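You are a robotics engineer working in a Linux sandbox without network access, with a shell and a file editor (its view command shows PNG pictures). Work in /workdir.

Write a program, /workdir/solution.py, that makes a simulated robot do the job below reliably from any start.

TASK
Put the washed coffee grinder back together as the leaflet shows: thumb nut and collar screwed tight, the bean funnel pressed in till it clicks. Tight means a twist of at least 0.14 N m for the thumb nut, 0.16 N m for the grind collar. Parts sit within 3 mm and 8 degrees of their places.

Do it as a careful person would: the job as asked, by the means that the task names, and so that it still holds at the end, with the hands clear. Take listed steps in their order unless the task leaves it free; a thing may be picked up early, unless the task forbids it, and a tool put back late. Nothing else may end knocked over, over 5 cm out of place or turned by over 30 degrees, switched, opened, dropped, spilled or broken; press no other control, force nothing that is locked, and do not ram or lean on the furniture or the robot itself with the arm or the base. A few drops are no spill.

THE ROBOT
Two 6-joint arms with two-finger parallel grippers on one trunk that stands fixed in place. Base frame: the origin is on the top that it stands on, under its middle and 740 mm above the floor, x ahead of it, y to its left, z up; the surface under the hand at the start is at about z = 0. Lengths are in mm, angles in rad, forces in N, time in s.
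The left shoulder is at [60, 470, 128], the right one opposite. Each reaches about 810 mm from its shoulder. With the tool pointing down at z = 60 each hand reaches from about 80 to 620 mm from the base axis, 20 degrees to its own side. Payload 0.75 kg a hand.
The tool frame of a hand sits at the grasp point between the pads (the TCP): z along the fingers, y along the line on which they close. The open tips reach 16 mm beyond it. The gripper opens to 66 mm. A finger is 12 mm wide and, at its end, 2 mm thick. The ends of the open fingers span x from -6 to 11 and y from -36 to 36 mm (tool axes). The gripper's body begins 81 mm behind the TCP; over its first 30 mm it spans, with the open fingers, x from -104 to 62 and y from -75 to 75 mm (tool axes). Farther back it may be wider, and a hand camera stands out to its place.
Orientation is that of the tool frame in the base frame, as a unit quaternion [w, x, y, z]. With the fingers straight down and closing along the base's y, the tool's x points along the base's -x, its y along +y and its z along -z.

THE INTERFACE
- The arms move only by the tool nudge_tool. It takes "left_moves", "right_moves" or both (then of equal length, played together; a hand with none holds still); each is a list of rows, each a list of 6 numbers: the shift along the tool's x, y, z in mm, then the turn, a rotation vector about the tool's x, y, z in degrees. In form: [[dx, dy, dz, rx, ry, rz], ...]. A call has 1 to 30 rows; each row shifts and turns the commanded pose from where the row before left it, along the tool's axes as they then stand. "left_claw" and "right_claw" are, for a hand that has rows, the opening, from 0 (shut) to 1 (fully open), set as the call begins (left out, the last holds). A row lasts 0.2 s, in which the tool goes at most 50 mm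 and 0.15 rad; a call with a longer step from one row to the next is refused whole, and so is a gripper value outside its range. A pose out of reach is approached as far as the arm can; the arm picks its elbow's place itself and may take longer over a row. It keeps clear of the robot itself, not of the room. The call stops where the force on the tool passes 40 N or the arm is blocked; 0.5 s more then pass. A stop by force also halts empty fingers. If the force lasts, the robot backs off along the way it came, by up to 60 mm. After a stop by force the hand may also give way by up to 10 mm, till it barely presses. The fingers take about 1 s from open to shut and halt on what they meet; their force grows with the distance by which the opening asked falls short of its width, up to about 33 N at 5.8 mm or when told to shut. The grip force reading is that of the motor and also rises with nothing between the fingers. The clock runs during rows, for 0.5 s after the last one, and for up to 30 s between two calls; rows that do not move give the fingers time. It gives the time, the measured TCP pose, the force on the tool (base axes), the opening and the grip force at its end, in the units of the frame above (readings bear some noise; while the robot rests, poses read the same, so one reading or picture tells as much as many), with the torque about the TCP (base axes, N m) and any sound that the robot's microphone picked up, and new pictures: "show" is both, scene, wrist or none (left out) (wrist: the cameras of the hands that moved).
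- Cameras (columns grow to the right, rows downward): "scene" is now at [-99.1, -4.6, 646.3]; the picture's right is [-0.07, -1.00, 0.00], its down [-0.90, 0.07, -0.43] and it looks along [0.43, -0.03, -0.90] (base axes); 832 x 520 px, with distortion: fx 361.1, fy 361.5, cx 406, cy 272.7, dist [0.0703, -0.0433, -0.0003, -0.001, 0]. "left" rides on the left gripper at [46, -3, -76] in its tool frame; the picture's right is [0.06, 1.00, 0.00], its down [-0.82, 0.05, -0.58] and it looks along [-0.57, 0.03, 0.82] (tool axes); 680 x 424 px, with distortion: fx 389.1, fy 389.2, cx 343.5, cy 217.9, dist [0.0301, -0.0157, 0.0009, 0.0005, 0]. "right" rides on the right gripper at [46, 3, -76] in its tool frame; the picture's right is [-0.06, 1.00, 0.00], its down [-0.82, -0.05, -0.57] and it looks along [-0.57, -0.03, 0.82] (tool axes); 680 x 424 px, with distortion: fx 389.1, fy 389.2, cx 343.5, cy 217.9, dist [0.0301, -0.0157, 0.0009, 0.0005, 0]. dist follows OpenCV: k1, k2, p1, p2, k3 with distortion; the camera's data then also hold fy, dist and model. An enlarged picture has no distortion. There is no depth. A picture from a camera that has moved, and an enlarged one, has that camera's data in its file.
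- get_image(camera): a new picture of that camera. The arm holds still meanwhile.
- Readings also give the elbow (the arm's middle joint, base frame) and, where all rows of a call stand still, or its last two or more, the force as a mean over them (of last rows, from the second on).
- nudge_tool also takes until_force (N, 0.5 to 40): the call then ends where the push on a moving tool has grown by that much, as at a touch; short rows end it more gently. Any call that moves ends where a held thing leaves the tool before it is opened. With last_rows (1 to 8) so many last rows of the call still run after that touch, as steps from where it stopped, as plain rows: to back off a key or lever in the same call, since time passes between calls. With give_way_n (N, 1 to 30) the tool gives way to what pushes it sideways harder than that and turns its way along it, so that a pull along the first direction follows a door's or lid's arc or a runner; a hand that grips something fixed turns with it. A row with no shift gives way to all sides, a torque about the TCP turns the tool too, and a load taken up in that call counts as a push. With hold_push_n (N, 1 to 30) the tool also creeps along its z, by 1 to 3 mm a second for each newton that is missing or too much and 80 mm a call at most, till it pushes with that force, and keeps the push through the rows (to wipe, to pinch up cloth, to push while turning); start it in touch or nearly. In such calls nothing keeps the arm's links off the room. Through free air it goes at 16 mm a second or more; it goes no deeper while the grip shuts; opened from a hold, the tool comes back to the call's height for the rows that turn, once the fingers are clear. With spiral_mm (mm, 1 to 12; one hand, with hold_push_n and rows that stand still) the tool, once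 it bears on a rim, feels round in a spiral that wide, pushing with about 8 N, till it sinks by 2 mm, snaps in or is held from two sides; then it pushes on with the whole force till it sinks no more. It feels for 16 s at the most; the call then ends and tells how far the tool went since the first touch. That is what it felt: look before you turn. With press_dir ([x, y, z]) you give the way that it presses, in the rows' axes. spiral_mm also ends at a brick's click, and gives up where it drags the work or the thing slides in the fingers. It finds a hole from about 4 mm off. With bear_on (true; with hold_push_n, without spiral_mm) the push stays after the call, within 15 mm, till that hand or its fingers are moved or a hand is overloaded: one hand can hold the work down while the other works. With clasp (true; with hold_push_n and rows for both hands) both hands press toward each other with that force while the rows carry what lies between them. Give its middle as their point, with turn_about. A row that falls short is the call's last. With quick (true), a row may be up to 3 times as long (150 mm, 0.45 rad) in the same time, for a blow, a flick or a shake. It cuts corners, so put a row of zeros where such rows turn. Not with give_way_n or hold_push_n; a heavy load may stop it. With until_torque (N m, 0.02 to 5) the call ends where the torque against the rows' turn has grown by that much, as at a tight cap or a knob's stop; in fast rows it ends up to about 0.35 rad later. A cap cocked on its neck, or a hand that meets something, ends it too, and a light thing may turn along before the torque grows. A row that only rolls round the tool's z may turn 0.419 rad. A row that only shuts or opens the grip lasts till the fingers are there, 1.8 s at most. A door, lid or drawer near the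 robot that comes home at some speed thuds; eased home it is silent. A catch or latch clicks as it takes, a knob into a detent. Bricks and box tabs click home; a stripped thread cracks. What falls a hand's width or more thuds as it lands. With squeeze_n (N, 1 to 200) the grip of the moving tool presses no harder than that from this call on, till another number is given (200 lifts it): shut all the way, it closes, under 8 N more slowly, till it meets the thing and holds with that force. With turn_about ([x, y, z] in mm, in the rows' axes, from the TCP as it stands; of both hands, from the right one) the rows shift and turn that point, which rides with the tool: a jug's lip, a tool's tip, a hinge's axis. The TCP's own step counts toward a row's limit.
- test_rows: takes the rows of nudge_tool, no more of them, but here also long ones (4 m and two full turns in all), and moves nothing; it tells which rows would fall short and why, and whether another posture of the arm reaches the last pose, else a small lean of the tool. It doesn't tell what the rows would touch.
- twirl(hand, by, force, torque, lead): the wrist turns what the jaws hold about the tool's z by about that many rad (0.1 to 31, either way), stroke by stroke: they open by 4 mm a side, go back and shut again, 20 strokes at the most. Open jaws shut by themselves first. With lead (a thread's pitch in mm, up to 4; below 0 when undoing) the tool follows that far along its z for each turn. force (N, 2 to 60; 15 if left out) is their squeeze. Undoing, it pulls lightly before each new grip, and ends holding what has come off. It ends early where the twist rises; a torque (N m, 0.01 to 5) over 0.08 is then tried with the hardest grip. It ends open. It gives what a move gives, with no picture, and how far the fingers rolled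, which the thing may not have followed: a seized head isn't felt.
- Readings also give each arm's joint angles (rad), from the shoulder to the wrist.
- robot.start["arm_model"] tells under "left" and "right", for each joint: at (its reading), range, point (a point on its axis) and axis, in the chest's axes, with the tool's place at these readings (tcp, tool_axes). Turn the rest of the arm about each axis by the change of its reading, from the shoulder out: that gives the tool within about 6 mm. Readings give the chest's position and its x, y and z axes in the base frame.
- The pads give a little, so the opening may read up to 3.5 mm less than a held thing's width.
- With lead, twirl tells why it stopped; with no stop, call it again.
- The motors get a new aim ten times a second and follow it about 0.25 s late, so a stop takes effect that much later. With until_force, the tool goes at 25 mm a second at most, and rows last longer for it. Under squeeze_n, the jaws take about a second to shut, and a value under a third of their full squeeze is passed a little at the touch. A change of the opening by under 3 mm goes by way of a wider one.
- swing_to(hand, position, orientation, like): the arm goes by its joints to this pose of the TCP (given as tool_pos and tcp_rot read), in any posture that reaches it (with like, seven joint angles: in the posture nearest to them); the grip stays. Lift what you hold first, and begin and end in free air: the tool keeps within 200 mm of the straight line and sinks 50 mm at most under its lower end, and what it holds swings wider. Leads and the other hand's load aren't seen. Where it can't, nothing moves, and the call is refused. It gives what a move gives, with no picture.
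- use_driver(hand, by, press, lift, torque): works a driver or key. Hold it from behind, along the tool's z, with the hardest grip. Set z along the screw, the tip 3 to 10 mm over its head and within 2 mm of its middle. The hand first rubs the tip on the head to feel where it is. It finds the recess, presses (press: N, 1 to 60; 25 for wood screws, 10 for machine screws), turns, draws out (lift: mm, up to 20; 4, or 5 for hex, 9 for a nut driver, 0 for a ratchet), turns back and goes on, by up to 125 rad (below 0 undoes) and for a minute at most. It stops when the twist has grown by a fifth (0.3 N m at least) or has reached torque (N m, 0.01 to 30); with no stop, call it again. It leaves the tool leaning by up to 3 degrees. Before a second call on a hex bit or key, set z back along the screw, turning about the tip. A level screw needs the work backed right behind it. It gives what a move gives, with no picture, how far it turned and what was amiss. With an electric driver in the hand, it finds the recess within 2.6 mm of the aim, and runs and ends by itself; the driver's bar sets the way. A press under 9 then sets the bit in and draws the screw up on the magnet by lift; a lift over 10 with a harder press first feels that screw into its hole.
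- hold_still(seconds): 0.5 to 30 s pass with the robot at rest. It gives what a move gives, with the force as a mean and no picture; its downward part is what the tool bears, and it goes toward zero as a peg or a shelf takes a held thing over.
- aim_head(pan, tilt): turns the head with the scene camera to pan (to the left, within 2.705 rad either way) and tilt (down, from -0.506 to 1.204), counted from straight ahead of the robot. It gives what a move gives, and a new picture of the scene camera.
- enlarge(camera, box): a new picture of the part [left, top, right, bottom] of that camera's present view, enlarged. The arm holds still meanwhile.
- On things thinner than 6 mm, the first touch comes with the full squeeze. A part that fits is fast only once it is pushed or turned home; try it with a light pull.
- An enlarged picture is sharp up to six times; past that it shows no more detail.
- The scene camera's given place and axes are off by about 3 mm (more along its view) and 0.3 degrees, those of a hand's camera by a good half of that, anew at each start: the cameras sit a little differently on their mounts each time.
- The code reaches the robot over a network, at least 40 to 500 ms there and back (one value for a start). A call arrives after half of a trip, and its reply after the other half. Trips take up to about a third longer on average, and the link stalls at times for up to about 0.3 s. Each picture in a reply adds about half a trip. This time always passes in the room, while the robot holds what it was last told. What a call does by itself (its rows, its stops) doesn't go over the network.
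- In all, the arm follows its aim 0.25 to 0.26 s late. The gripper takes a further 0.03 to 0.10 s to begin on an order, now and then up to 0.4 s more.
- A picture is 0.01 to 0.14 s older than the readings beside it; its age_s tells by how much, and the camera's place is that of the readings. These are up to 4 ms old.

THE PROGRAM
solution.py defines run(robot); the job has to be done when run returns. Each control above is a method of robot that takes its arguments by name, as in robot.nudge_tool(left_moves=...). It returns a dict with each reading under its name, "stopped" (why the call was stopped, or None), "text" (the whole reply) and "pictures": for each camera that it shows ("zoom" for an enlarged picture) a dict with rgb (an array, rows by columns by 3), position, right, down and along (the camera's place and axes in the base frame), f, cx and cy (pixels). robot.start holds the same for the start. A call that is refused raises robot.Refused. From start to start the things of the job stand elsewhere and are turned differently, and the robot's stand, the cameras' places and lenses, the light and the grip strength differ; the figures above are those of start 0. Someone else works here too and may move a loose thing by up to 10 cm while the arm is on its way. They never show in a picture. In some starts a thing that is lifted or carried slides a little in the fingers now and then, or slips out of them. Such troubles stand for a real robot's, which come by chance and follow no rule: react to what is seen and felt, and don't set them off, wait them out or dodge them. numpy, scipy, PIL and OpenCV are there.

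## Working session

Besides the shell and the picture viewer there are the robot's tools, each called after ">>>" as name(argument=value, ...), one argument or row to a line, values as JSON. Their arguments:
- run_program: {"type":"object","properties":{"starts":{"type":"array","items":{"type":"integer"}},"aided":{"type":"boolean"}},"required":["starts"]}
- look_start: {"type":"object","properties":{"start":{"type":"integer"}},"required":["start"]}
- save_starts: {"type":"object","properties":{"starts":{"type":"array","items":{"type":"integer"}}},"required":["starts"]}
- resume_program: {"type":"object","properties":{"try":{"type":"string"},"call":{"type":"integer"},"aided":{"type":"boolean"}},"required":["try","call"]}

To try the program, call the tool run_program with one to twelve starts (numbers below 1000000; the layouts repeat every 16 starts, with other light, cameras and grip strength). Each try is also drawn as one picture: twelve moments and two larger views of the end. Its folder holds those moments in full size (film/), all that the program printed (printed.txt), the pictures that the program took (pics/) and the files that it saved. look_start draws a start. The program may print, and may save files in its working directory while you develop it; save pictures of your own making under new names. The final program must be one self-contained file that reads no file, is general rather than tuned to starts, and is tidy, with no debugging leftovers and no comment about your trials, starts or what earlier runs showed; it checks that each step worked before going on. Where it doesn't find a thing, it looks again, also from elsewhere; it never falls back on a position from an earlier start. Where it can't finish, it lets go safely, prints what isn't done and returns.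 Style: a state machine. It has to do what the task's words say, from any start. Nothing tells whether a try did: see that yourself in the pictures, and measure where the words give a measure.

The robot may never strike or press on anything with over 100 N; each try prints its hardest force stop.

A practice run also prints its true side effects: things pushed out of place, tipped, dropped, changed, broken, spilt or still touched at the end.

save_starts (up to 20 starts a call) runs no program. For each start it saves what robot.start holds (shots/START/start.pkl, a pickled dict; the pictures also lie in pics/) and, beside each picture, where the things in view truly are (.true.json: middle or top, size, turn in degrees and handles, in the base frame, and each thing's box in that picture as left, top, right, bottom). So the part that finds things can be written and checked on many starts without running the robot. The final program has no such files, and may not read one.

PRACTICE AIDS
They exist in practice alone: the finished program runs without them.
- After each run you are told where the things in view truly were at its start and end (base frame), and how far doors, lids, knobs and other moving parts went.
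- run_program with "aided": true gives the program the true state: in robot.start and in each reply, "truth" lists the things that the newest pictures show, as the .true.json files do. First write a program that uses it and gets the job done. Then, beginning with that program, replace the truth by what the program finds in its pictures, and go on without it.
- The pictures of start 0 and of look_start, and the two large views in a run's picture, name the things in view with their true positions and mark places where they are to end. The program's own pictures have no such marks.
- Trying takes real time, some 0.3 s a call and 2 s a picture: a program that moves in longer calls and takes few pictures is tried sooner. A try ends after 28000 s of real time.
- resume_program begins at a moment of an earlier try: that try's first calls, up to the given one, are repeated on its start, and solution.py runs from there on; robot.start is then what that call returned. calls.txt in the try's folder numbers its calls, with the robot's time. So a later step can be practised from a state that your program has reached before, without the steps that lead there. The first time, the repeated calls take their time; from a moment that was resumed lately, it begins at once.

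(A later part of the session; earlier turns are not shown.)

```bash
cd /workdir && cat src/d_models.py
```

```text
# ---------------------------------------------------------------- the grinder and its parts
# The grinder's frame lies on the table under its middle, x toward its back.  A part's
# frame lies in the middle of its underside.

SHAFT_X, CUP_X, FRONT_X = 35.1, -63.2, -15.0
COLUMN_TOP, HOLDER_TOP, NOTCH_FLOOR, STUD_TOP = 155.0, 177.0, 168.0, 198.0


def around(shape, count):
    return [(shape, rot_z(2 * PI * k / count)) for k in range(count)]


def holder_rim(radius, z):
    """One half of the sixteen-sided rim of the burr holder, from notch to notch."""
    corner, last = radius / np.cos(PI / 16), 3 * PI / 8
    end = np.array([5.7, (radius - 5.7 * np.cos(last)) / np.sin(last), z])
    corners = [(corner * np.cos(a), corner * np.sin(a), z) for a in (np.arange(6) - 2.5) * PI / 8]
    return [end * (1, -1, 1), *corners, end]


def make_holder():
    outer = holder_rim(24.55, HOLDER_TOP)
    notches = [[p, (p[0], p[1], NOTCH_FLOOR)] for p in (outer[0], outer[-1])]
    rim = Lines(outer, holder_rim(23.25, HOLDER_TOP), holder_rim(22.45, 175.95), *notches)
    wall = box((22.5, 24.5), (-4.7, 4.7), (NOTCH_FLOOR, 176.2), drawn=False)
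    well = Lathe([(22.5, COLUMN_TOP), (22.5, NOTCH_FLOOR), (24.5, NOTCH_FLOOR), (24.5, COLUMN_TOP)])
    shaft = Lines(*[[(x, y, COLUMN_TOP), (x, y, 183)] for x, y, _ in square(3.93, 0)[:4]])
    return Group(*around(rim, 2), *[w for k, w in enumerate(around(wall, 16)) if k % 8 != 4],
                 Cover(well), shaft, box((-4, 4), (-4, 4), (COLUMN_TOP, 185), drawn=False),
                 Lathe([(2.95, 186, 0), (2.95, 196.3, 0), (1.95, STUD_TOP), (0, STUD_TOP)]))


def make_body():
    rails = [box((-23.4, FRONT_X), (-22.5, 22.5), (95.7, 99.3))]
    for side in (-1, 1):
        rails += [box((-23.4, -20.8), (13.55 * side, 22.5 * side), (99.3, 129.6)),
                  box((-20.8, FRONT_X), (19.1 * side, 22.5 * side), (99.3, 129.6))]
    outlet = [(-15.3, y, 128.7 + 9.15 * z / 8.15) for y, z, _ in square(8.15, 0)]
    label = [(47.5 + 36 * x, -60.4, 59.7 + 19.8 * z) for x, z, _ in square(1, 0)]
    cup_ring = Lathe([(31.95, 14, 0), (31.95, 25.3), (36.2, 25.3), (36.2, 14, 0)], outline=False)
    return Group(box((-115, 115), (-70, 70), (1, 14), 3),
                 box((FRONT_X, 110.15), (-60.1, 60.1), (15, COLUMN_TOP), 8.67),
                 (cup_ring, shift(CUP_X, 0, 0)), (make_holder(), shift(SHAFT_X, 0, 0)),
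                 Lines(outlet, label), *rails)


def make_wheel():
    spoke = Lines(*[[(10, y, 9), (18.5, y, 9)] for y in (-0.9, 0.9)])
    return Group(Lathe([(21.05, 0), (21.05, 9), (19.4, 9), (19.4, 0, 0)]),
                 Lathe([(9, 0, 0), (9, 9), (0, 9)], outline=False), Lines(square(4.27, 9)),
                 *around(spoke, 8))


def make_chute():
    def slab(outline):
        return Block(*[[(x, y, z) for y, z in outline] for x in (-11.9, 11.9)], 1.7)

    return Group(box((-18, 18), (23.5, 27), (0, 44)),
                 slab([(23.5, 15.8), (23.5, 40.4), (-13, 35), (-27, 25.9), (-27, 13), (-7.4, 13)]),
                 slab([(-27, 0), (-7.4, 0), (-7.4, 15), (-27, 15)]))


def make_fingers(gap):
    """The edges of the fingers that the hand's camera sees."""
    paths = []
    for side in (-1, 1):
        low, high, outer, low_root, high_root, outer_root = [
            (x, side * (gap / 2 + y), z) for x, y, z in (
                (-1.3, -0.1, 15.5), (8.6, -0.1, 15.5), (8.6, 1.5, 15.5),
                (-15.3, 3.6, -25), (16.2, 4.3, -25), (16.7, 19.2, -25))]
        paths += [[low_root, low, high, outer, outer_root], [high, high_root]]
    return Lines(*paths)


def finger_cover(gap):
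    """What the fingers hide, with a rim to spare."""
    def finger(side):
        y = gap / 2
        return Block([(x, side * (y + d), 16.5) for x, d in ((-2, -0.8), (9.6, -0.8), (9.6, 2), (-2, 2))],
                     [(x, side * (y + d), -62) for x, d in ((-30, 6), (25, 6), (25, 38), (-30, 38))],
                     drawn=False)

    return Group(finger(-1), finger(1))


class Thing:
    """Something on the table: the shape that cameras see, and a hull to keep clear of.

    clarity: the share of its edges that a picture has to show.
    """

    def __init__(self, name, shape, hull, radius, height, clarity=0.4):
        self.name, self.shape, self.hull = name, shape, hull
        self.radius, self.height, self.clarity = radius, height, clarity


BODY = Thing("grinder body", make_body(), Group(
    box((-115, 115), (-70, 70), (0, 14)), box((FRONT_X, 110), (-60, 60), (0, COLUMN_TOP)),
    box((-23.4, FRONT_X), (-22.5, 22.5), (95, 130)), (post(36.2, 0, 25.3), shift(CUP_X, 0, 0)),
    (Group(post(24.6, 0, HOLDER_TOP), post(4, 0, STUD_TOP)), shift(SHAFT_X, 0, 0))), 135, STUD_TOP)
SHEET = [(-85, -207, 0), (-85, 207, 0), (56, 207, 266), (56, -207, 266)]
LEAFLET = Thing("leaflet", Block(SHEET, np.add(SHEET, (1, 0, -0.5))), Block(
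    *[[(-96, y, 0), (43, y, 266), (96, y, 0)] for y in (-210, 210)]), 232, 266)


FULL_GAP = 66.0
TURNS = np.arange(24) * PI / 12
LEANS = np.array([-40, -30, -20, -10, 0, 8, 16, 24, 32, 40, 48, 54]) * DEG
SKEWS = [(a * DEG, b * DEG) for a in (0, -10, 10, -18, 18) for b in (0, -10, 10)]


class Hold:
    """Where the fingers take a part.

    width: of the part between them.  tips: the fingertips' height on it.  spot: their middle,
    ahead of and beside its axis.  turns, leans, skews: how the hand may stand to it.
    seats: whether the part can be put in while held so.
    """

    def __init__(self, width, tips, spot=(0, 0), turns=TURNS, leans=LEANS, skews=SKEWS[:1], seats=True):
        self.width, self.tips, self.spot, self.seats = width, tips, spot, seats
        self.turns, self.leans, self.skews = turns, leans, skews


def wall_holds(width, tips, radius):
    return [Hold(width, tips, (0, side * radius)) for side in (1, -1)]


class Thread:
    """pitch: mm a turn.  tight: the twist asked for, in N m.  squeeze, tips: the hold for turning."""

    def __init__(self, pitch, tight, squeeze, tips):
        self.pitch, self.tight, self.squeeze, self.tips = pitch, tight, squeeze, tips


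class Part(Thing):
    """A part's looks and place, and how it is held and put there.

    approach, entry, release: heights of its underside where it is brought, where it meets its
    guide and where it is let go.  standoff: how far in front of its place it is brought.
    period: the turn after which a keyed part fits again.  spare: room for each open finger.
    tint: its shade, redness and yellowness against the table.
    leeway: how far above or below its seat it may seem to be when it is in place.
    sides: how it may lie if it has fallen over, each as a direction that then points down
    and a point that then touches the table.
    """

    def __init__(self, name, shape, radius, height, seat, entry, release, holds, tint, approach=None,
                 standoff=0.0, period=None, thread=None, spare=9.0, squeeze=200, hull=None, sides=(),
                 clarity=0.4, leeway=3.0):
        super().__init__(name, shape, hull or post(radius, 0, height), radius, height, clarity)
        self.seat = shift(SHAFT_X, 0, seat) if np.isscalar(seat) else seat
        self.entry, self.release, self.approach = entry, release, approach or entry + 20
        self.holds, self.period, self.spare, self.tint = holds, period, spare, tint
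        self.thread, self.squeeze, self.standoff, self.leeway = thread, squeeze, standoff, leeway
        self.points = shape.edges(np.array([300, 200, -300.0]), 6.0)[:, :3]
        self.rests = [np.eye(4)] + [self.lying(unit(np.array(down)), touch) for down, touch in sides]

    def lying(self, down, touch):
        middle = np.array([0, 0, self.height / 2])
        turn = unit(np.cross(down, (0, 0, -1))) * np.arccos(-down[2])
        return from_twist(np.r_[0, 0, down @ (touch - middle), turn]) @ shift(*-middle)

    def seat_at(self, height, turn=0.0):
        return shift(0, 0, height - self.seat[2, 3]) @ self.seat @ rot_z(turn)


CUP = Part("dosing cup", Lathe([(0, 0), (26.5, 0), (28.3, 0.8, 0), (29, 2.6, 0), (29, 62), (27.9, 62),
                                (27.9, 3), (0, 3)]),
           29, 62, shift(CUP_X, 0, 16), entry=25.3, release=16, approach=40, holds=[Hold(58, 40)],
           tint=(-0.65, 0, 0), sides=[((1, 0, 0), (29, 0, 0))])
CHUTE = Part("grounds chute", make_chute(), 32, 44, shift(-43, 0, 99.3) @ rot_z(-PI / 2),
             entry=129.6, release=99.3, approach=165, standoff=-9, period=2 * PI, tint=(-1.45, 0, 0),
             holds=[Hold(23.8, 18, turns=[PI / 2], leans=LEANS[3:], skews=SKEWS),
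                    Hold(23.8, 18, turns=[-PI / 2], leans=LEANS[:6], skews=SKEWS),
                    Hold(36, 24, (25.2, 0), [PI / 2], LEANS[:3], SKEWS, seats=False),
                    Hold(36, 24, (-25.2, 0), [-PI / 2], LEANS[6:], SKEWS, seats=False),
                    Hold(54, 8, turns=[0, PI], seats=False)],
             hull=Group(box((-18, 18), (23.5, 27), (0, 44)), box((-12, 12), (-27, 24), (0, 40))),
             sides=[((0, 1, 0), (0, 27, 0)), ((8, -1, 0), (18, 23.5, 0)), ((-8, -1, 0), (-18, 23.5, 0))])
WHEEL = Part("sweeper wheel", make_wheel(), 21, 9, 155, entry=STUD_TOP, release=177,
             holds=[Hold(42.1, 2)], period=PI / 2, tint=(-0.3, 0, 0), leeway=6)
CONE = Part("cone burr", Group(Lathe([(14.4, 0), (14.1, 8.9, 0), (10, 22), (0, 22)]),
                               Lines(square(4.33, 22))),
            14.4, 22, 164, entry=STUD_TOP, release=173, holds=[Hold(28.6, 3.5)], period=PI / 2,
            tint=(-0.45, 0, 0), clarity=0.3, leeway=6,
            sides=[((13, 0, 4), (14.1, 0, 8.9)), ((30, 0, 1), (14.4, 0, 0))])
NUT = Part("thumb nut", Lathe([(12.6, 0), (12.9, 12, 0), (12.5, 14), (3.25, 14), (3.25, 0), (12.6, 0)]),
           12.8, 14, 186, entry=STUD_TOP, release=192, holds=[Hold(25, 2.5)],
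           thread=Thread(1.0, 0.14, 30, 5), tint=(-0.85, 0.25, 0.95), leeway=5,
           sides=[((1, 0, 0), (12.8, 0, 0))])
RING = Part("ring burr", Group(Lathe([(21.9, 0), (21.9, 23), (16.5, 23), (16.4, 0), (21.9, 0)]),
                               *around(box((21, 24.85), (-4.45, 4.45), (0.5, 7.9)), 2)),
            24.9, 23, shift(SHAFT_X, 0, NOTCH_FLOOR) @ rot_z(PI / 2), entry=HOLDER_TOP, release=169,
            approach=215, holds=[Hold(43.8, 13)], period=PI, tint=(-0.8, 0.6, 0),
            sides=[((0, 1, 0), (0, 21.9, 0))])
COLLAR = Part("grind collar", Lathe([(29.4, 0), (29.4, 54), (26.7, 54), (26.7, 34.6, 0), (17.9, 34.6),
                                     (17.9, 24.5), (25, 24.5, 0), (25, 0), (29.4, 0)]),
              29.4, 54, 161, entry=HOLDER_TOP, release=170, approach=215, holds=[Hold(58.8, 24)],
              thread=Thread(3.0, 0.16, 20, 32), tint=(-1.7, 0, 0), sides=[((1, 0, 0), (29.4, 0, 0))])
SEAL = Part("silicone seal", Lathe([(25.1, 0), (25.1, 9), (17.9, 9), (17.9, 0), (25.1, 0)]), 25.1, 9,
            195.8, entry=215, release=213, holds=wall_holds(7.2, 3.5, 21.5), squeeze=8, spare=7,
            tint=(-0.7, 0.6, 0.9))
FUNNEL = Part("bean funnel",
              Group(Lathe([(25, 0), (25, 16, 0), (34, 16), (34, 28), (55.2, 52), (55.2, 80)], False),
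                    Lathe([(52.6, 80), (52.6, 52, 0), (31, 28, 0), (31, 20), (21, 20), (21, 0)],
                          False, False)),
              55.2, 80, 205, entry=215, release=205, holds=wall_holds(2.6, 60, 53.9), tint=(-0.7, 0, 0),
              hull=Group(post(25, 0, 16), post(34, 16, 28), post(34, 28, 52, 55.2),
                         *around(box((48, 55.2), (-23, 23), (52, 80)), 8)),
              sides=[((52, 0, -30.2), (25, 0, 0))])
GUARD = Part("finger guard", Group(Lathe([(29.8, 0), (29.8, 5), (25.4, 5), (25.4, 0)]),
                                   Lathe([(16, 0), (16, 5), (7, 5, 0), (7, 53.5), (0, 55)])),
             29.8, 55, 225, entry=236, release=227, approach=298, holds=[Hold(14, 41)], tint=(-1.6, 0, 0),
             hull=Group(post(29.8, 0, 5), post(7, 0, 55)), sides=[((48.5, 0, 22.8), (29.8, 0, 5))])
LID = Part("funnel lid", Lathe([(49, 0), (52, 7.5, 0), (57, 7.5), (56.85, 11.4), (10.7, 11.4, 0),
                                (10.7, 30.5), (0, 31)]),
           57, 31, 277, entry=285, release=281.5, holds=[Hold(21, 15)], tint=(-1.7, 0, 0),
           hull=Group(post(57, 0, 11.6), post(10.7, 0, 31)))
PARTS = [CUP, CHUTE, WHEEL, CONE, NUT, RING, COLLAR, SEAL, FUNNEL, GUARD, LID]
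```

```bash
cd /workdir && cat src/h_plan.py src/i_find.py
```

```text
# ---------------------------------------------------------------- choosing grips and ways

FINGERTIP = np.array([(-1.3, 0, 15.5), (8.6, 0, 15.5)])
FINGER = np.array([[(-1.3, 0, 15.5), (8.6, 0, 15.5), (8.6, 2, 15.5), (-1.3, 2, 15.5)],
                   [(-15.3, 3.6, -25), (16.5, 4.3, -25), (16.7, 19.2, -25), (-15.3, 19.2, -25)],
                   [(-30, 5, -62), (30, 5, -62), (30, 29, -62), (-30, 29, -62)]])
PAD = (3.6, 0, 11)
POLE = Group(post(55, 0, 35), rod(np.zeros(3), np.array([-130.0, 0, 600]), 28))
ARM_BASE = Group(post(105, 0, 25), post(75, 0, 150))


def grid_points(xs, ys, zs, pitch):
    axes = [np.linspace(a, b, int((b - a) / pitch) + 2) if b > a else [a] for a, b in (xs, ys, zs)]
    return np.stack(np.meshgrid(*axes), -1).reshape(-1, 3)


@functools.lru_cache(256)
def hand_points(gap, above=15.5):
    """Points all over a hand with its fingers `gap` apart, from `above` on its z upward."""
    finger = np.vstack([np.linspace(a, b, 5).reshape(-1, 3) for a, b in zip(FINGER, FINGER[1:])])
    finger = finger[finger[:, 2] <= above] + (0, gap / 2, 0)
    rail, *rest = [grid_points(*b, pitch) for b, pitch in zip(HAND_BOXES, (22, 26, 45, 30))]
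    rail[:, 0] *= np.interp(np.abs(rail[:, 1]), (20, 75), (1, 0.65))
    return np.vstack([rail, *rest, finger, finger * (1, -1, 1)])


def part_points(part):
    rim = part.radius * np.c_[np.cos(TURNS[::2]), np.sin(TURNS[::2]), np.zeros(12)]
    return np.vstack([rim, rim + (0, 0, part.height), rim / 2])


def raised(at, by):
    return shift(0, 0, by) @ at


def upright(at):
    return shift(at[0, 3], at[1, 3], 0) @ rot_z(yaw_of(at))


def has_fallen(at):
    return tilt_of(at) > 35 * DEG


def about(point, turn):
    """A rotation, given as a vector, about a point."""
    return shift(*point) @ from_twist(np.r_[0, 0, 0, turn]) @ shift(*np.negative(point))


def cheapest(options):
    return sorted((option for option in options if option[0] < np.inf), key=lambda option: option[0])


class Grip:
    """The tool's pose in a part's frame.

    It leans about the line on which the fingers close.  Where room is short it also stands
    askew to the part, which then squares itself up between the closing fingers.  A fallen part
    is approached along the fingers, and may be stood up on an edge, from which it tips upright.
    """

    def __init__(self, part, hold, turn=0.0, lean=0.0, skew=(0, 0), fallen=False):
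        self.hold, self.lean, self.skew = hold, lean, np.array([skew[0], 0, skew[1]])
        self.opening = min(FULL_GAP, hold.width + 2 * part.spare + 50 * norm(skew))
        self.rise = max(part.height - hold.tips + 10, fallen * (part.radius + 16))
        tool = downward(turn, lean)
        x, y, _ = apply(rot_z(turn), (*hold.spot, 0)) - apply(tool, PAD)
        self.square = shift(x, y, hold.tips - apply(tool, FINGERTIP)[:, 2].min()) @ tool
        self.pose = self.square @ about(PAD, self.skew)
        self.cost = 2.5 * lean ** 2 + 0.5 * (lean < 0) + 4 * norm(skew)
        self.back, self.resting = np.array([0, 0, 1.0]), np.eye(4)
        if fallen:
            self.back = -self.pose[:3, 2]
            tipped = about(np.zeros(3), (lean - np.clip(lean, -44 * DEG, 44 * DEG)) * tool[:3, 1])
            self.resting = raised(tipped, -apply(tipped, part.points)[:, 2].min())

    def backed(self, by):
        return shift(*by * self.back) @ self.pose


def all_grips(part, fallen):
    steep = np.array([60, 68, 76] if fallen else []) * DEG
    return [Grip(part, hold, turn, lean, skew, fallen) for hold in part.holds for turn in hold.turns
            for lean in [*hold.leans, *steep, *-steep] for skew in hold.skews]


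class Room:
    """What an arm has to keep clear of while the other arm is parked."""

    def __init__(self, rig, arm, without=()):
        self.rig, self.arm = rig, arm
        self.solids = [(thing.hull, inv(rig.where(thing)), thing.radius) for thing in rig.carrier
                       if thing not in without and rig.carrier[thing] is not arm]
        self.solids += [(POLE, np.eye(4), 170)] + [(ARM_BASE, shift(*-a.shoulder[:2], 0), 110)
                                                   for a in rig.arms]
        self.wall = max([620] + [rig.where(t)[0, 3] + min(t.radius, 100) + 20 for t in rig.carrier])

    def distances(self, points, most=60.0):
        found = np.minimum(most, self.wall - points[:, 0])
        for hull, back, radius in self.solids:
            local = apply(back, points)
            near = np.hypot(local[:, 0], local[:, 1]) < radius + most
            if near.any():
                found[near] = np.minimum(found[near], hull.distance(local[near]))
        return found

    def clearance(self, postures, points, low=1.0):
        """The least room, over some joint angles, for the forearm and points that ride on the tool.

        Room above the table counts `low` times.
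        """
        cloud = []
        for q in postures:
            elbow, tool = self.arm.links(q + self.rig.belief[self.arm.side])
            forearm = np.linspace(apply(tool, (0, 0, -HAND_LENGTH)), elbow, 8)[:6] - (0, 0, 35)
            cloud += [apply(tool, points), forearm]
        cloud = np.vstack(cloud)
        return min(self.distances(cloud).min(), low * cloud[:, 2].min())

    def strain(self, q):
        """How awkward a posture is for the arm; infinite out of its range."""
        wrist = apply(self.arm.forward(q), (0, 0, -HAND_LENGTH)) - self.arm.shoulder
        if not in_range(q) or norm(wrist[:2]) < 140:
            return np.inf
        edge = np.minimum(q - JOINT_LOW, JOINT_HIGH - q).clip(None, 0.3) / 0.3
        return 0.5 * q[3] ** 2 + 0.04 * q[5] ** 2 + ((1 - edge) ** 2).sum()

    def cost(self, tools, points, wanted=25):
        """How awkward and tight the worst of some tool poses is."""
        postures = [self.rig.joints_for(self.arm, tool) for tool in tools]
        if not all(map(in_range, postures)):
            return np.inf
        room = self.clearance(postures, points, low=wanted)
        tight = 3 * max(0, 1 - room / wanted) ** 2 + 0.5 * max(0, 10 - room) if room > 3 else np.inf
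        return max(map(self.strain, postures)) + tight

    def way_to(self, goal, points):
        """Joint angles to pass on the way to `goal`, well clear of everything; None if none."""
        start = self.arm.joints

        def clear(a, b):
            count = int(np.abs(b - a) @ [500, 500, 400, 250, 250, 100] / 22) + 2
            return self.clearance(np.linspace(a, b, count), points)

        ends = [min(30, clear(q, q) - 2) for q in (start, goal)]
        if clear(start, goal) >= min(ends):
            return [goal]
        rng, best = np.random.default_rng(0), (-np.inf, None)
        for attempt in range(120):
            bold = 0.15 + attempt / 150
            vias = [start + share * (goal - start) + bold * rng.normal([0, -0.7, 0.1, 0, 0.2, 0],
                                                                       [0.3, 0.5, 0.7, 0, 0.5, 0])
                    for share in sorted(rng.uniform([0, 0.5], [0.5, 1]))]
            if max(map(self.strain, vias)) == np.inf:
                continue
            room = np.inf
            for a, b, need in zip([start, *vias], [*vias, goal], (ends[0], 30, ends[1])):
                room = min(room, clear(a, b) - need)
                if room < best[0]:
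                    break
            if room > best[0]:
                best = room, [*vias, goal]
            if room >= 0:
                break
        return best[1] if best[0] > -min(12, min(ends) / 2) else None

    def way_out(self, points):
        """Joint angles along the short straight move that gains the most room."""
        tool, ways = self.rig.tool(self.arm), []
        for direction in filter(any, itertools.product((-1, 0, 1), (-1, 0, 1), (0, 1))):
            way = self.rig.straight(self.arm, shift(*60 * unit(np.array(direction))) @ tool)
            if all(map(in_range, way)):
                ways.append((-3 * self.clearance(way, points) - self.clearance(way[-1:], points), way))
        return cheapest(ways)[0][1] if ways else []

    def viewpoints(self, spots, distance, near=None):
        """Tool poses from which the hand's camera sees some spots, cheapest first: (cost, pose)."""
        arm, middle, options = self.arm, spots.mean(0), []
        lens, points = self.rig.lenses[arm], hand_points(FULL_GAP)
        lens.blockers = [Group(*[(hull, inv(back)) for hull, back, _ in self.solids])]
        for swing in np.arange(-4, 5) * 0.3:
            for lean in np.array([-24, -12, 0, 12, 24]) * DEG:
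                for away in distance * np.array([1, 1.3, 1.7]):
                    tool = downward(arm.heading(middle) + swing, lean)
                    camera = tool @ self.rig.belief[arm.side, "camera"]
                    move = shift(*(middle - apply(camera, (0, -0.15 * away, away))))
                    cost = self.cost([move @ tool], points, wanted=45) + away / distance + lean ** 2
                    if cost < np.inf:
                        lens.pose = move @ camera
                        cost += 5 * (1 - lens.sees(spots).mean())
                        if near is not None:
                            cost += 0.5 * norm(to_twist(inv(near) @ tool)[3:])
                        options.append((cost, move @ tool))
        return cheapest(options)


def take_cost(room, grip, at):
    return room.cost([at @ grip.pose, at @ grip.backed(grip.rise)], hand_points(grip.opening))


def seat_options(room, part, grip_pose, width, headroom=0.0):
    """Ways to hold a part over its seat, cheapest first: (cost, the part's turn)."""
    body, points = room.rig.where(BODY), hand_points(min(FULL_GAP, width + 8), above=-20)
    turns = np.arange(0, 2 * PI - 0.01, part.period) if part.period else TURNS
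    return cheapest((room.cost([body @ part.seat_at(z, turn) @ grip_pose
                                for z in (part.release, part.approach + headroom)], points, wanted=15), turn)
                    for turn in turns)


def rest_options(room, grip, spot):
    """Ways to hold a part on a spot of the table, cheapest first: (cost, the part's pose)."""
    facing = room.arm.heading(spot[:3, 3]) - np.arctan2(-grip.square[0, 1], grip.square[1, 1])
    poses = [spot @ rot_z(facing + turn) @ grip.resting for turn in np.arange(-3, 4) * PI / 6]
    return cheapest((room.cost([at @ grip.square, raised(at @ grip.square, grip.rise)],
                               hand_points(grip.opening)), at) for at in poses)


class Planner:
    """Chooses how one part gets to its seat: at once, or by way of a handier spot."""

    def __init__(self, rig, part):
        self.rig, self.part, self.grips = rig, part, all_grips(part, False)
        self.rooms = {arm: Room(rig, arm, [part]) for arm in rig.arms}
        self.seatings = {}

    def takes(self, at):
        """Ways to take the part where it stands at a pose, cheapest first: (cost, arm, grip)."""
        grips = all_grips(self.part, True) if has_fallen(at) else self.grips
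        return cheapest((take_cost(room, grip, at) + grip.cost, arm, grip)
                        for arm, room in self.rooms.items() for grip in grips)

    def seat_cost(self, arm, grip):
        period = self.part.period
        key = arm, grip.hold, grip.lean, period and round(yaw_of(grip.square @ rot_x(PI)) % period, 2)
        if key not in self.seatings:
            seats = grip.hold.seats and grip.lean in grip.hold.leans
            options = seats and seat_options(self.rooms[arm], self.part, grip.square, grip.hold.width, 15)
            self.seatings[key] = options[0][0] if options else np.inf
        return self.seatings[key]

    def direct(self, at):
        return cheapest((cost + self.seat_cost(arm, grip), arm, grip, None) for cost, arm, grip in self.takes(at))

    def free_spots(self):
        room, points = self.rooms[self.rig.arms[0]], part_points(self.part)
        spots = [shift(x, y, 0) for x in range(150, 480, 40) for y in range(-240, 241, 40)]
        return [spot for spot in spots if room.distances(apply(spot, points)).min() > 32]

    def relays(self, at):
        takes = {}
        for take in self.takes(at):
            takes.setdefault((take[1], take[2].hold, take[2].lean), take)
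        lasts = cheapest((self.seat_cost(arm, grip) + grip.cost, arm, grip)
                         for arm in self.rig.arms for grip in self.grips)
        legs, keyed = [], self.part.period == 2 * PI
        for _, placer, last in lasts[:1]:
            for spot in self.free_spots():
                for second, _ in rest_options(self.rooms[placer], last, spot)[:1]:
                    firsts = ([(cost + more, arm, grip, rest)
                               for more, rest in rest_options(self.rooms[arm], grip, spot)[:7 if keyed else 1]]
                              for cost, arm, grip in takes.values())
                    legs += [(leg[0] + second, leg) for leg in next(filter(None, firsts), [])]
        return cheapest((then[0] + first / 2, arm, grip, rest)
                        for _, (first, arm, grip, rest) in cheapest(legs)[:30 if keyed else 6]
                        for then in self.direct(upright(rest))[:1])

    def options(self, relay_cost):
        """All the ways, cheapest first: (cost, arm, grip, resting pose or None)."""
        at = self.rig.where(self.part)
        options = self.direct(at)
        if not options or options[0][0] > relay_cost:
            options += [(cost + relay_cost, *rest) for cost, *rest in self.relays(at)]
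        return cheapest(options)


# ---------------------------------------------------------------- finding things

TABLE = grid_points((-20, 680), (-600, 600), (0, 60), 100)
GROUND = grid_points((0, 660), (-580, 580), (10, 10), 9.9)
CELL = 50.0


def standing(sideways, turn=0.0, at=np.eye(4)):
    """Covariance of the pose `at` of something that rests on a level surface."""
    return spread([sideways, sideways, 0.1], [0.05, 0.05, turn + 0.01], pose(at[:3, :3].T))


def has_heading(part, at):
    """Whether a part's outline changes as it is turned on the table."""
    return part is CHUTE or has_fallen(at)


def likeliest(view, shape, guesses, cov, count, apart):
    """Fits of a standing shape from the best few starts near some guesses, best first."""
    starts = []
    for _, at in sorted((found for guess in guesses for found in proposals(view, shape, guess, cov)),
                        key=lambda found: -found[0]):
        if all(norm(to_twist(inv(at) @ other) * [1, 1, 1, 50, 50, 50]) > apart for other in starts):
            starts.append(at)
        if len(starts) == count:
            break
    fits = [refine(view, shape, refine(view, shape, at, cov).pose, cov) for at in starts]
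    return sorted(fits, key=lambda fit: -fit.merit())


def outline(view, thing, at):
    """The convex outline of a thing in a picture."""
    edges = thing.shape.edges(apply(inv(at), view.pose[:3, 3]), 6.0)
    return cv2.convexHull(view.project(apply(at, edges[:, :3])).clip(-500, 3000).astype(np.int32))


def tint(view, part, at):
    """Shade, redness and yellowness of a part against the table around it."""
    hull = outline(view, part, at)
    left, top, width, height = cv2.boundingRect(hull)
    corner = np.maximum((left - width // 2, top - height // 2), 0)
    patch = view.rgb[corner[1]:max(0, top + 3 * height // 2), corner[0]:max(0, left + 3 * width // 2)] + 4.0
    mask = np.zeros(patch.shape[:2], np.uint8)
    if mask.size:
        cv2.fillConvexPoly(mask, (hull - corner).astype(np.int32), 1)
    if mask.all() or not mask.any():
        return np.full(3, 9.0)
    ratio = np.log(patch[mask == 1] / np.percentile(patch[mask == 0], 75, axis=0))
    return np.r_[np.percentile(ratio.mean(1), 35), np.percentile(-np.diff(ratio), 70, axis=0)]


def likeness(view, part, fit):
    """How well a fit's edges and colour suit a part."""
    off = np.abs(tint(view, part, fit.pose) - part.tint) - (0.4, 0.15, 0.3)
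    return fit.merit() - 0.5 * norm(off.clip(0))


def find_body(rig, view):
    """Looks for the grinder around the largest green patch."""
    rig.prepare(view, list(rig.carrier))
    colour = cv2.blur(view.rgb, (5, 5)) + 6.0
    colour = np.log(colour / np.median(colour, (0, 1)))
    green = (colour[..., 1] - colour[..., 0] > 0.35) & (colour[..., 1] - colour[..., 2] > -0.1)
    count, _, stats, middles = cv2.connectedComponentsWithStats(green.astype(np.uint8))
    if count < 2:
        return False
    column = view.on_level(middles[1:][[stats[1:, cv2.CC_STAT_AREA].argmax()]], 110)[0]
    guesses = [shift(*column[:2], 0) @ rot_z(turn) @ shift(-30, 0, 0) for turn in TURNS]
    for fit in likeliest(view, BODY.shape, guesses, standing(15, 4), 5, 10)[:1]:
        if fit.holds(0.35):
            rig.note(BODY, upright(fit.pose), standing(8, 3))
            return rig.locate(view, BODY, 0.35)
    return False


def find_leaflet(rig, view):
    """Looks for the leaflet, which stands behind the parts and faces the robot."""
    rig.prepare(view, [LEAFLET])
    view.blockers = view.blockers[1:]
    guesses = [shift(*spot) @ rot_z(turn) for spot in grid_points((420, 740), (-480, 480), (0, 0), 80)
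               for turn in np.arange(-2, 3) * 12 * DEG]
    for fit in likeliest(view, LEAFLET.shape, guesses, standing(16, 3), 8, 15)[:1]:
        if fit.holds(0.45):
            rig.note(LEAFLET, upright(fit.pose), standing(6, 2))
    return LEAFLET in rig.carrier


def find_on_seat(rig, view, part):
    """Looks whether a part has fallen into its place, or onto the guide above it."""
    rig.note(part, part.seat_at((part.seat[2, 3] + part.entry) / 2), spread([2, 2, 8], [4, 4, 0]), BODY)
    if not (rig.locate(view, part, 0.5) and rig.where(part)[2, 3] > part.seat[2, 3] - 4):
        rig.forget(part)


def free_ground(rig):
    """Points just above the table where no known thing stands."""
    return GROUND[Room(rig, rig.arms[0]).distances(GROUND) > 8]


def unexplained(rig, view):
    """Free ground at which a view shows more than the bare table."""
    edges = view.slopes(3).max(0)
    for thing in rig.carrier:
        rig.prepare(view, [thing])
        for pixel in view.project(apply(rig.where(thing), visible_edges(view, thing.shape, rig.where(thing))[:, :3])):
            cv2.circle(edges, pixel.astype(int).tolist(), 14 if thing is LEAFLET else 9, 0, -1)
    rig.prepare(view)
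    ground = free_ground(rig)
    ground = ground[view.sees(ground)]
    columns, rows = view.project(ground).astype(int).T
    return ground[cv2.blur(edges, (25, 25))[rows, columns] > 0.3]


def is_vacant(rig, view, part, at):
    """Whether a part could stand somewhere and be seen there, given the known things."""
    rig.prepare(view)
    points = apply(at, part_points(part) * (0.7, 0.7, 1))
    middle = tuple(view.project(points.mean(0)))
    behind = any(cv2.pointPolygonTest(outline(view, thing, rig.where(thing)), middle, False) > 0
                 for thing in rig.carrier if thing in PARTS and view.inside(view.project(rig.where(thing)[:3, 3])))
    return not behind and view.sees(points).mean() > 0.4 and Room(rig, rig.arms[0]).distances(points).min() > 0


def candidates(rig, view, kinds):
    """Poses at which some (part, way of resting) might be on the unexplained ground: (merit, part, pose)."""
    cells, counts = np.unique(np.round(unexplained(rig, view)[:, :2] / CELL), axis=0, return_counts=True)
    view.blockers = []
    for part, rest in kinds:
        turns, cov = (TURNS, standing(11, 6, rest)) if has_heading(part, rest) else ([0], standing(11))
        guesses = [shift(*cell * CELL, 0) @ rot_z(turn) @ rest for cell in cells[counts > 1] for turn in turns]
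        for fit in likeliest(view, part.shape, guesses, cov, 6, 12):
            yield likeness(view, part, fit), part, upright(fit.pose @ inv(rest)) @ rest


def find_parts(rig, view, parts, fallen=None):
    """Looks for parts anywhere in a view, and notes those that it shows clearly.

    They are taken to stand upright, all but the one that may have fallen.
    """
    plain = [(part, np.eye(4)) for part in parts if part not in (CHUTE, fallen)]
    others = [(part, rest) for part in parts if part in (CHUTE, fallen)
              for rest in part.rests[:None if part is fallen else 1]]
    for kinds in filter(None, (plain, others)):
        for merit, part, at in sorted(candidates(rig, view, kinds), key=lambda found: -found[0]):
            if merit > 0.45 and part not in rig.carrier and is_vacant(rig, view, part, at):
                rig.note(part, at, standing(8, 4 if part.period or has_heading(part, at) else 0, at))
                if not rig.locate(view, part):
                    rig.forget(part)


def places_to_search(rig, view):
    """Ground where a missing part may be, as (x, y, z, weight): unexplained in a view, or hidden."""
    odd = unexplained(rig, view)
    rig.prepare(view, [LEAFLET])
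    ground = free_ground(rig)
    hidden = ground[~view.sees(ground)]
    places = np.vstack([np.c_[odd, np.full(len(odd), 3.0)], np.c_[hidden, np.ones(len(hidden))]])
    places[:, 3] *= np.exp(-norm(places[:, :3] - rig.where(BODY)[:3, 3], axis=1) / 200)
    return places
```

```bash
cd /workdir && cat work/p.sh work/t36.py work/dev.py work/from_nut.py; cat runs/022_start74/printed.txt | head -80
```

```text
p () 
{ 
    awk -v a=$2 -v b=$3 '{n=substr($1,2)+0} n>=a&&n<=b' runs/$1/trace.txt | cut -c1-${4:-150}
}
import sys,pickle,numpy as np
np.set_printoptions(precision=2,suppress=True,linewidth=200)
run,a,b=sys.argv[1],int(sys.argv[2]),int(sys.argv[3])
log=pickle.load(open(f'/workdir/runs/{run}/log.pkl','rb'))
n=-1
for name,k,e in log:
    if name in('fit','drive'): continue
    n+=1
    if a<=n<=b:
        side='left' if 'left_moves' in k else 'right'
        rows=np.array(k.get(side+'_moves',[[0]*6]))
        print(n,name,side,len(rows),rows.sum(0),{x:y for x,y in k.items() if 'moves' not in x})
        if isinstance(e,dict) and 'time' in e:
            print('     t',e['time'],'pos',e[side+'_tool_pos'],'F',e[side+'_ft_force'],'M',e[side+'_moment'],'gap',e[side+'_finger_gap'],e[side+'_gripper_force'],'q',e[side+'_joint angles'],e.get('heard',''),e.get('stopped') or '')
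            for t in e.get('truth',[]):
                if t['name'] in sys.argv[4:]: print('        ',t['name'],t['centre'],t['foot_top_z'],t['yaw'],t['tilt'])


# ================= DEV HARNESS =================
import pickle, traceback, time
np.set_printoptions(precision=1,suppress=True,linewidth=200)
def tw(T):
    v=to_twist(T);return np.r_[v[:3],v[3:]/DEG]
def truth_pose(t):
    return shift(t['centre'][0],t['centre'][1],t['foot_top_z'][0])@rot_z((t['yaw']+90*(t['name'] in('leaflet','grinder body')))*DEG)
class Spy:
    def __init__(s,robot):
        s.robot=robot;s.start=robot.start;s.Refused=robot.Refused;s.log=[];s.truth={};s.n=0;s.t=0;s.seen=[];s.keep('start',{},s.start)
    def keep(s,name,k,r):
        if r.get('pictures'): s.seen=[t['name'] for t in r.get('truth',[])]
        for t in r.get('truth',[]): s.truth[t['name']]=t
        s.t=r.get('time',s.t)
        e={a:b for a,b in r.items() if a not in('pictures','text')}
        e['pictures']={c:{a:(b if a!='rgb' else int(np.asarray(b).sum())) for a,b in p.items()} for c,p in r.get('pictures',{}).items()}
        s.log.append((name,k,e))
        odd={a:b for a,b in r.items() if not a.startswith(('left_','right_','chest','head')) and 'allow a turn' not in a and 'it has an f' not in a and a not in('taken','stops so far') and a not in('pictures','text','time','truth','arm_model') and (a!='stopped' or b)}
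        if odd and s.n and name=='nudge_tool': say('   !!',{a:b for a,b in odd.items() if not a.startswith('stopped in')})
    def __getattr__(s,name):
        def f(**k):
            s.n+=1
            try: r=getattr(s.robot,name)(**k)
            except s.Refused as e: s.log.append((name,k,str(e)));say('REFUSED',e);raise
            s.keep(name,k,r);return r
        return f
SPY=JOB=None
TRACE=open('trace.txt','w')
def say(*a): print('#%d %.0fs'%(SPY.n,SPY.t),*a,file=TRACE,flush=True)
_fit=Rig.fit
def fit_(s,view,shape,place,slack=0.,**k):
    guess=place();cov=s.belief.scatter(lambda:inv(view.camera())@place())+spread(.15,.1)+slack
    fit=_fit(s,view,shape,place,slack,**k)
    name=next((t.name for t in s.carrier if t.shape is shape),'fingers')
    d=tw(inv(guess)@fit.pose)
    if not(name=='fingers' and fit.support>.6): say('   fit',name,'wide' if np.any(slack) else '','%.2f n%d s%.0f'%(fit.support,fit.count,fit.surprise),d)
    SPY.log.append(('fit',dict(n=SPY.n,name=name,sum=int(view.rgb.sum()),cam=view.pose,guess=guess,cov=cov,wide=bool(np.any(slack)),pose=fit.pose,support=fit.support,
        things={t.name:s.where(t) for t in s.carrier},held=[t.name for t,c in s.carrier.items() if isinstance(c,Arm)],tools={a.side:(s.tool(a),a.gap) for a in s.arms},truth=dict(SPY.truth),seen=SPY.seen),None))
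    return fit
Rig.fit=fit_
def traced(cls,name,after):
    f=getattr(cls,name)
    @functools.wraps(f)
    def g(s,*a,**k):
        r=f(s,*a,**k);after(s,r,*a,**k);return r
    setattr(cls,name,g)
def wrench(s,arm): return 'F',s.reply[arm.side+'_ft_force'],'M',s.reply[arm.side+'_moment'],'gap',arm.gap
traced(Rig,'set_gap',lambda s,r,arm,gap,*a,**k:say('   gap',round(gap,1),'->',arm.gap,s.reply[arm.side+'_gripper_force'],'z %.1f'%s.tool(arm)[2,3]))
traced(Rig,'roll',lambda s,r,arm,*a,**k:say('   roll %.2f'%arm.joints[5],r,'tilt %.1f'%(180-tilt_of(s.tool(arm))/DEG),'screwed %.2f'%JOB.screwed,'twist %.2f'%s.twist(arm),'gap',arm.gap))
traced(Rig,'read_turn',lambda s,r,*a,**k:r or say('   turn unclear'))
def tell(j,part):
    t=SPY.truth.get(part.name);b=SPY.truth.get('grinder body')
    if t and b and part.name in SPY.seen: say('   TRUTH',part.name,np.array(t['centre'][:2])-apply(truth_pose(b),part.seat[:3,3])[:2],t['foot_top_z'],'yaw',t['yaw'],'tilt',t['tilt'],'| body',b['centre'],b['yaw'],b['tilt'])
traced(Job,'plan',lambda j,r:say('=====',j.part.name,j.arm.side,'at',j.rig.where(j.part)[:3,3],'tilt',round(tilt_of(j.rig.where(j.part))/DEG),'lean',round(j.grip.lean/DEG),'skew',j.grip.skew/DEG,'rest',None if j.rest is None else j.rest[:2,3]))
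traced(Job,'sight',lambda j,r:(say('   sighted',j.on_grinder()[:3,3]-j.part.seat[:3,3]*(1,1,0),'doubt %.2f'%j.doubt()),tell(j,j.part)))
traced(Job,'align',lambda j,r:say('   aligned',j.on_grinder()[:3,3]-j.part.seat[:3,3]*(1,1,0)))
traced(Job,'survey',lambda j,r:say('   missing',[p.name for p in j.missing()],LEAFLET in j.rig.carrier))
def state(name):
    f=getattr(Job,name)
    @functools.wraps(f)
    def g(j):
        say('--',name);part=j.todo[0] if j.todo else None
        try: r=f(j)
        except Trouble as e:
            say('TROUBLE',name,e)
            if part: tell(j,part)
            raise
        if name in('check','reach_thread','inspect') and part in j.rig.carrier:
            at=inv(j.rig.where(BODY))@j.rig.where(part)
            say('   seated',part.name,at[:3,3]-part.seat[:3,3],'tilt %.1f'%(tilt_of(at)/DEG));tell(j,part)
        return r
    setattr(Job,name,g)
for n in 'survey calibrate seek choose tick_off approach hover take set_down carry align insert click_in blocked let_go reach_thread regrip screw wind_back tighten inspect check press_seal recover put_back review finish'.split():
    if hasattr(Job,n): state(n)
def run(robot):
    global SPY,JOB
    if len(robot.start.get('pictures',{}))<3 or 'arm_model' not in robot.start:
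        print([k for k in robot.start],list(robot.start.get('pictures',{})))
        robot.start['pictures']={c:robot.get_image(camera=c)['pictures'][c] for c in('scene','left','right')}
        robot.start.setdefault('arm_model',{s:{'point':[0,[60,y,0]]} for s,y in(('left',470),('right',-470))})
    SPY=Spy(robot);JOB=Job(SPY)
    try:
        if 'SETUP' in globals(): SETUP(JOB)
        JOB.run()
    except Exception: print(traceback.format_exc()[-1500:]);say(traceback.format_exc())
    print('time',SPY.t,'calls',SPY.n)
    if type(robot).__name__!='Replay': pickle.dump(SPY.log,open('log.pkl','wb'))

_drive=Rig.drive
def drive(s,arm,path,pace=45,free=True,**o):
    q0,sag=arm.joints,arm.sag
    _drive(s,arm,path,pace,free,**o);r=True
    SPY.log.append(('drive',dict(side=arm.side,q0=q0,goal=path[-1] if len(path) else q0,aim=arm.aim,sag=sag,q=arm.joints,free=free,ok=r,held=getattr(s.held(arm),'name',None)),None))
    if not free and s.held(arm): say('   push',len(path),JOB.on_grinder()[:3,3]-JOB.part.seat[:3,3]*(1,1,0),*wrench(s,arm))
    return r
Rig.drive=drive
traced(Rig,'bear',lambda s,r,arm,depth=0:say('   bear',depth,'z %.1f'%s.tool(arm)[2,3],*wrench(s,arm)))
def SETUP(job):
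    global find_body
    done=PARTS[:4];job.todo=PARTS[4:];old=find_body
    def find_body(rig,view):
        ok=old(rig,view)
        for p in done: rig.note(p,p.seat,spread(.5,1),BODY)
        return ok
    tick=Job.tick_off
    def tick_off(j):
        tick(j)
        return j.finish
    Job.tick_off=tick_off
The dosing cup is in place.
The grounds chute is in place.
The sweeper wheel is in place.
The cone burr is in place.
The thumb nut withstands 0.22 N m.
The thumb nut is in place.
Trouble: a part slipped out of the fingers
Trouble: the ring burr does not sit right
Trouble: the ring burr does not sit right
Trouble: the fingers did not close on the ring burr
Trouble: the ring burr does not sit right
The ring burr is in place.
The grind collar withstands 0.36 N m.
The grind collar is in place.
The silicone seal is in place.
The bean funnel is in place.
The finger guard is in place.
Trouble: the arm was stopped
The funnel lid is in place.
The grinder is put together.
time 1630.0 calls 744
```

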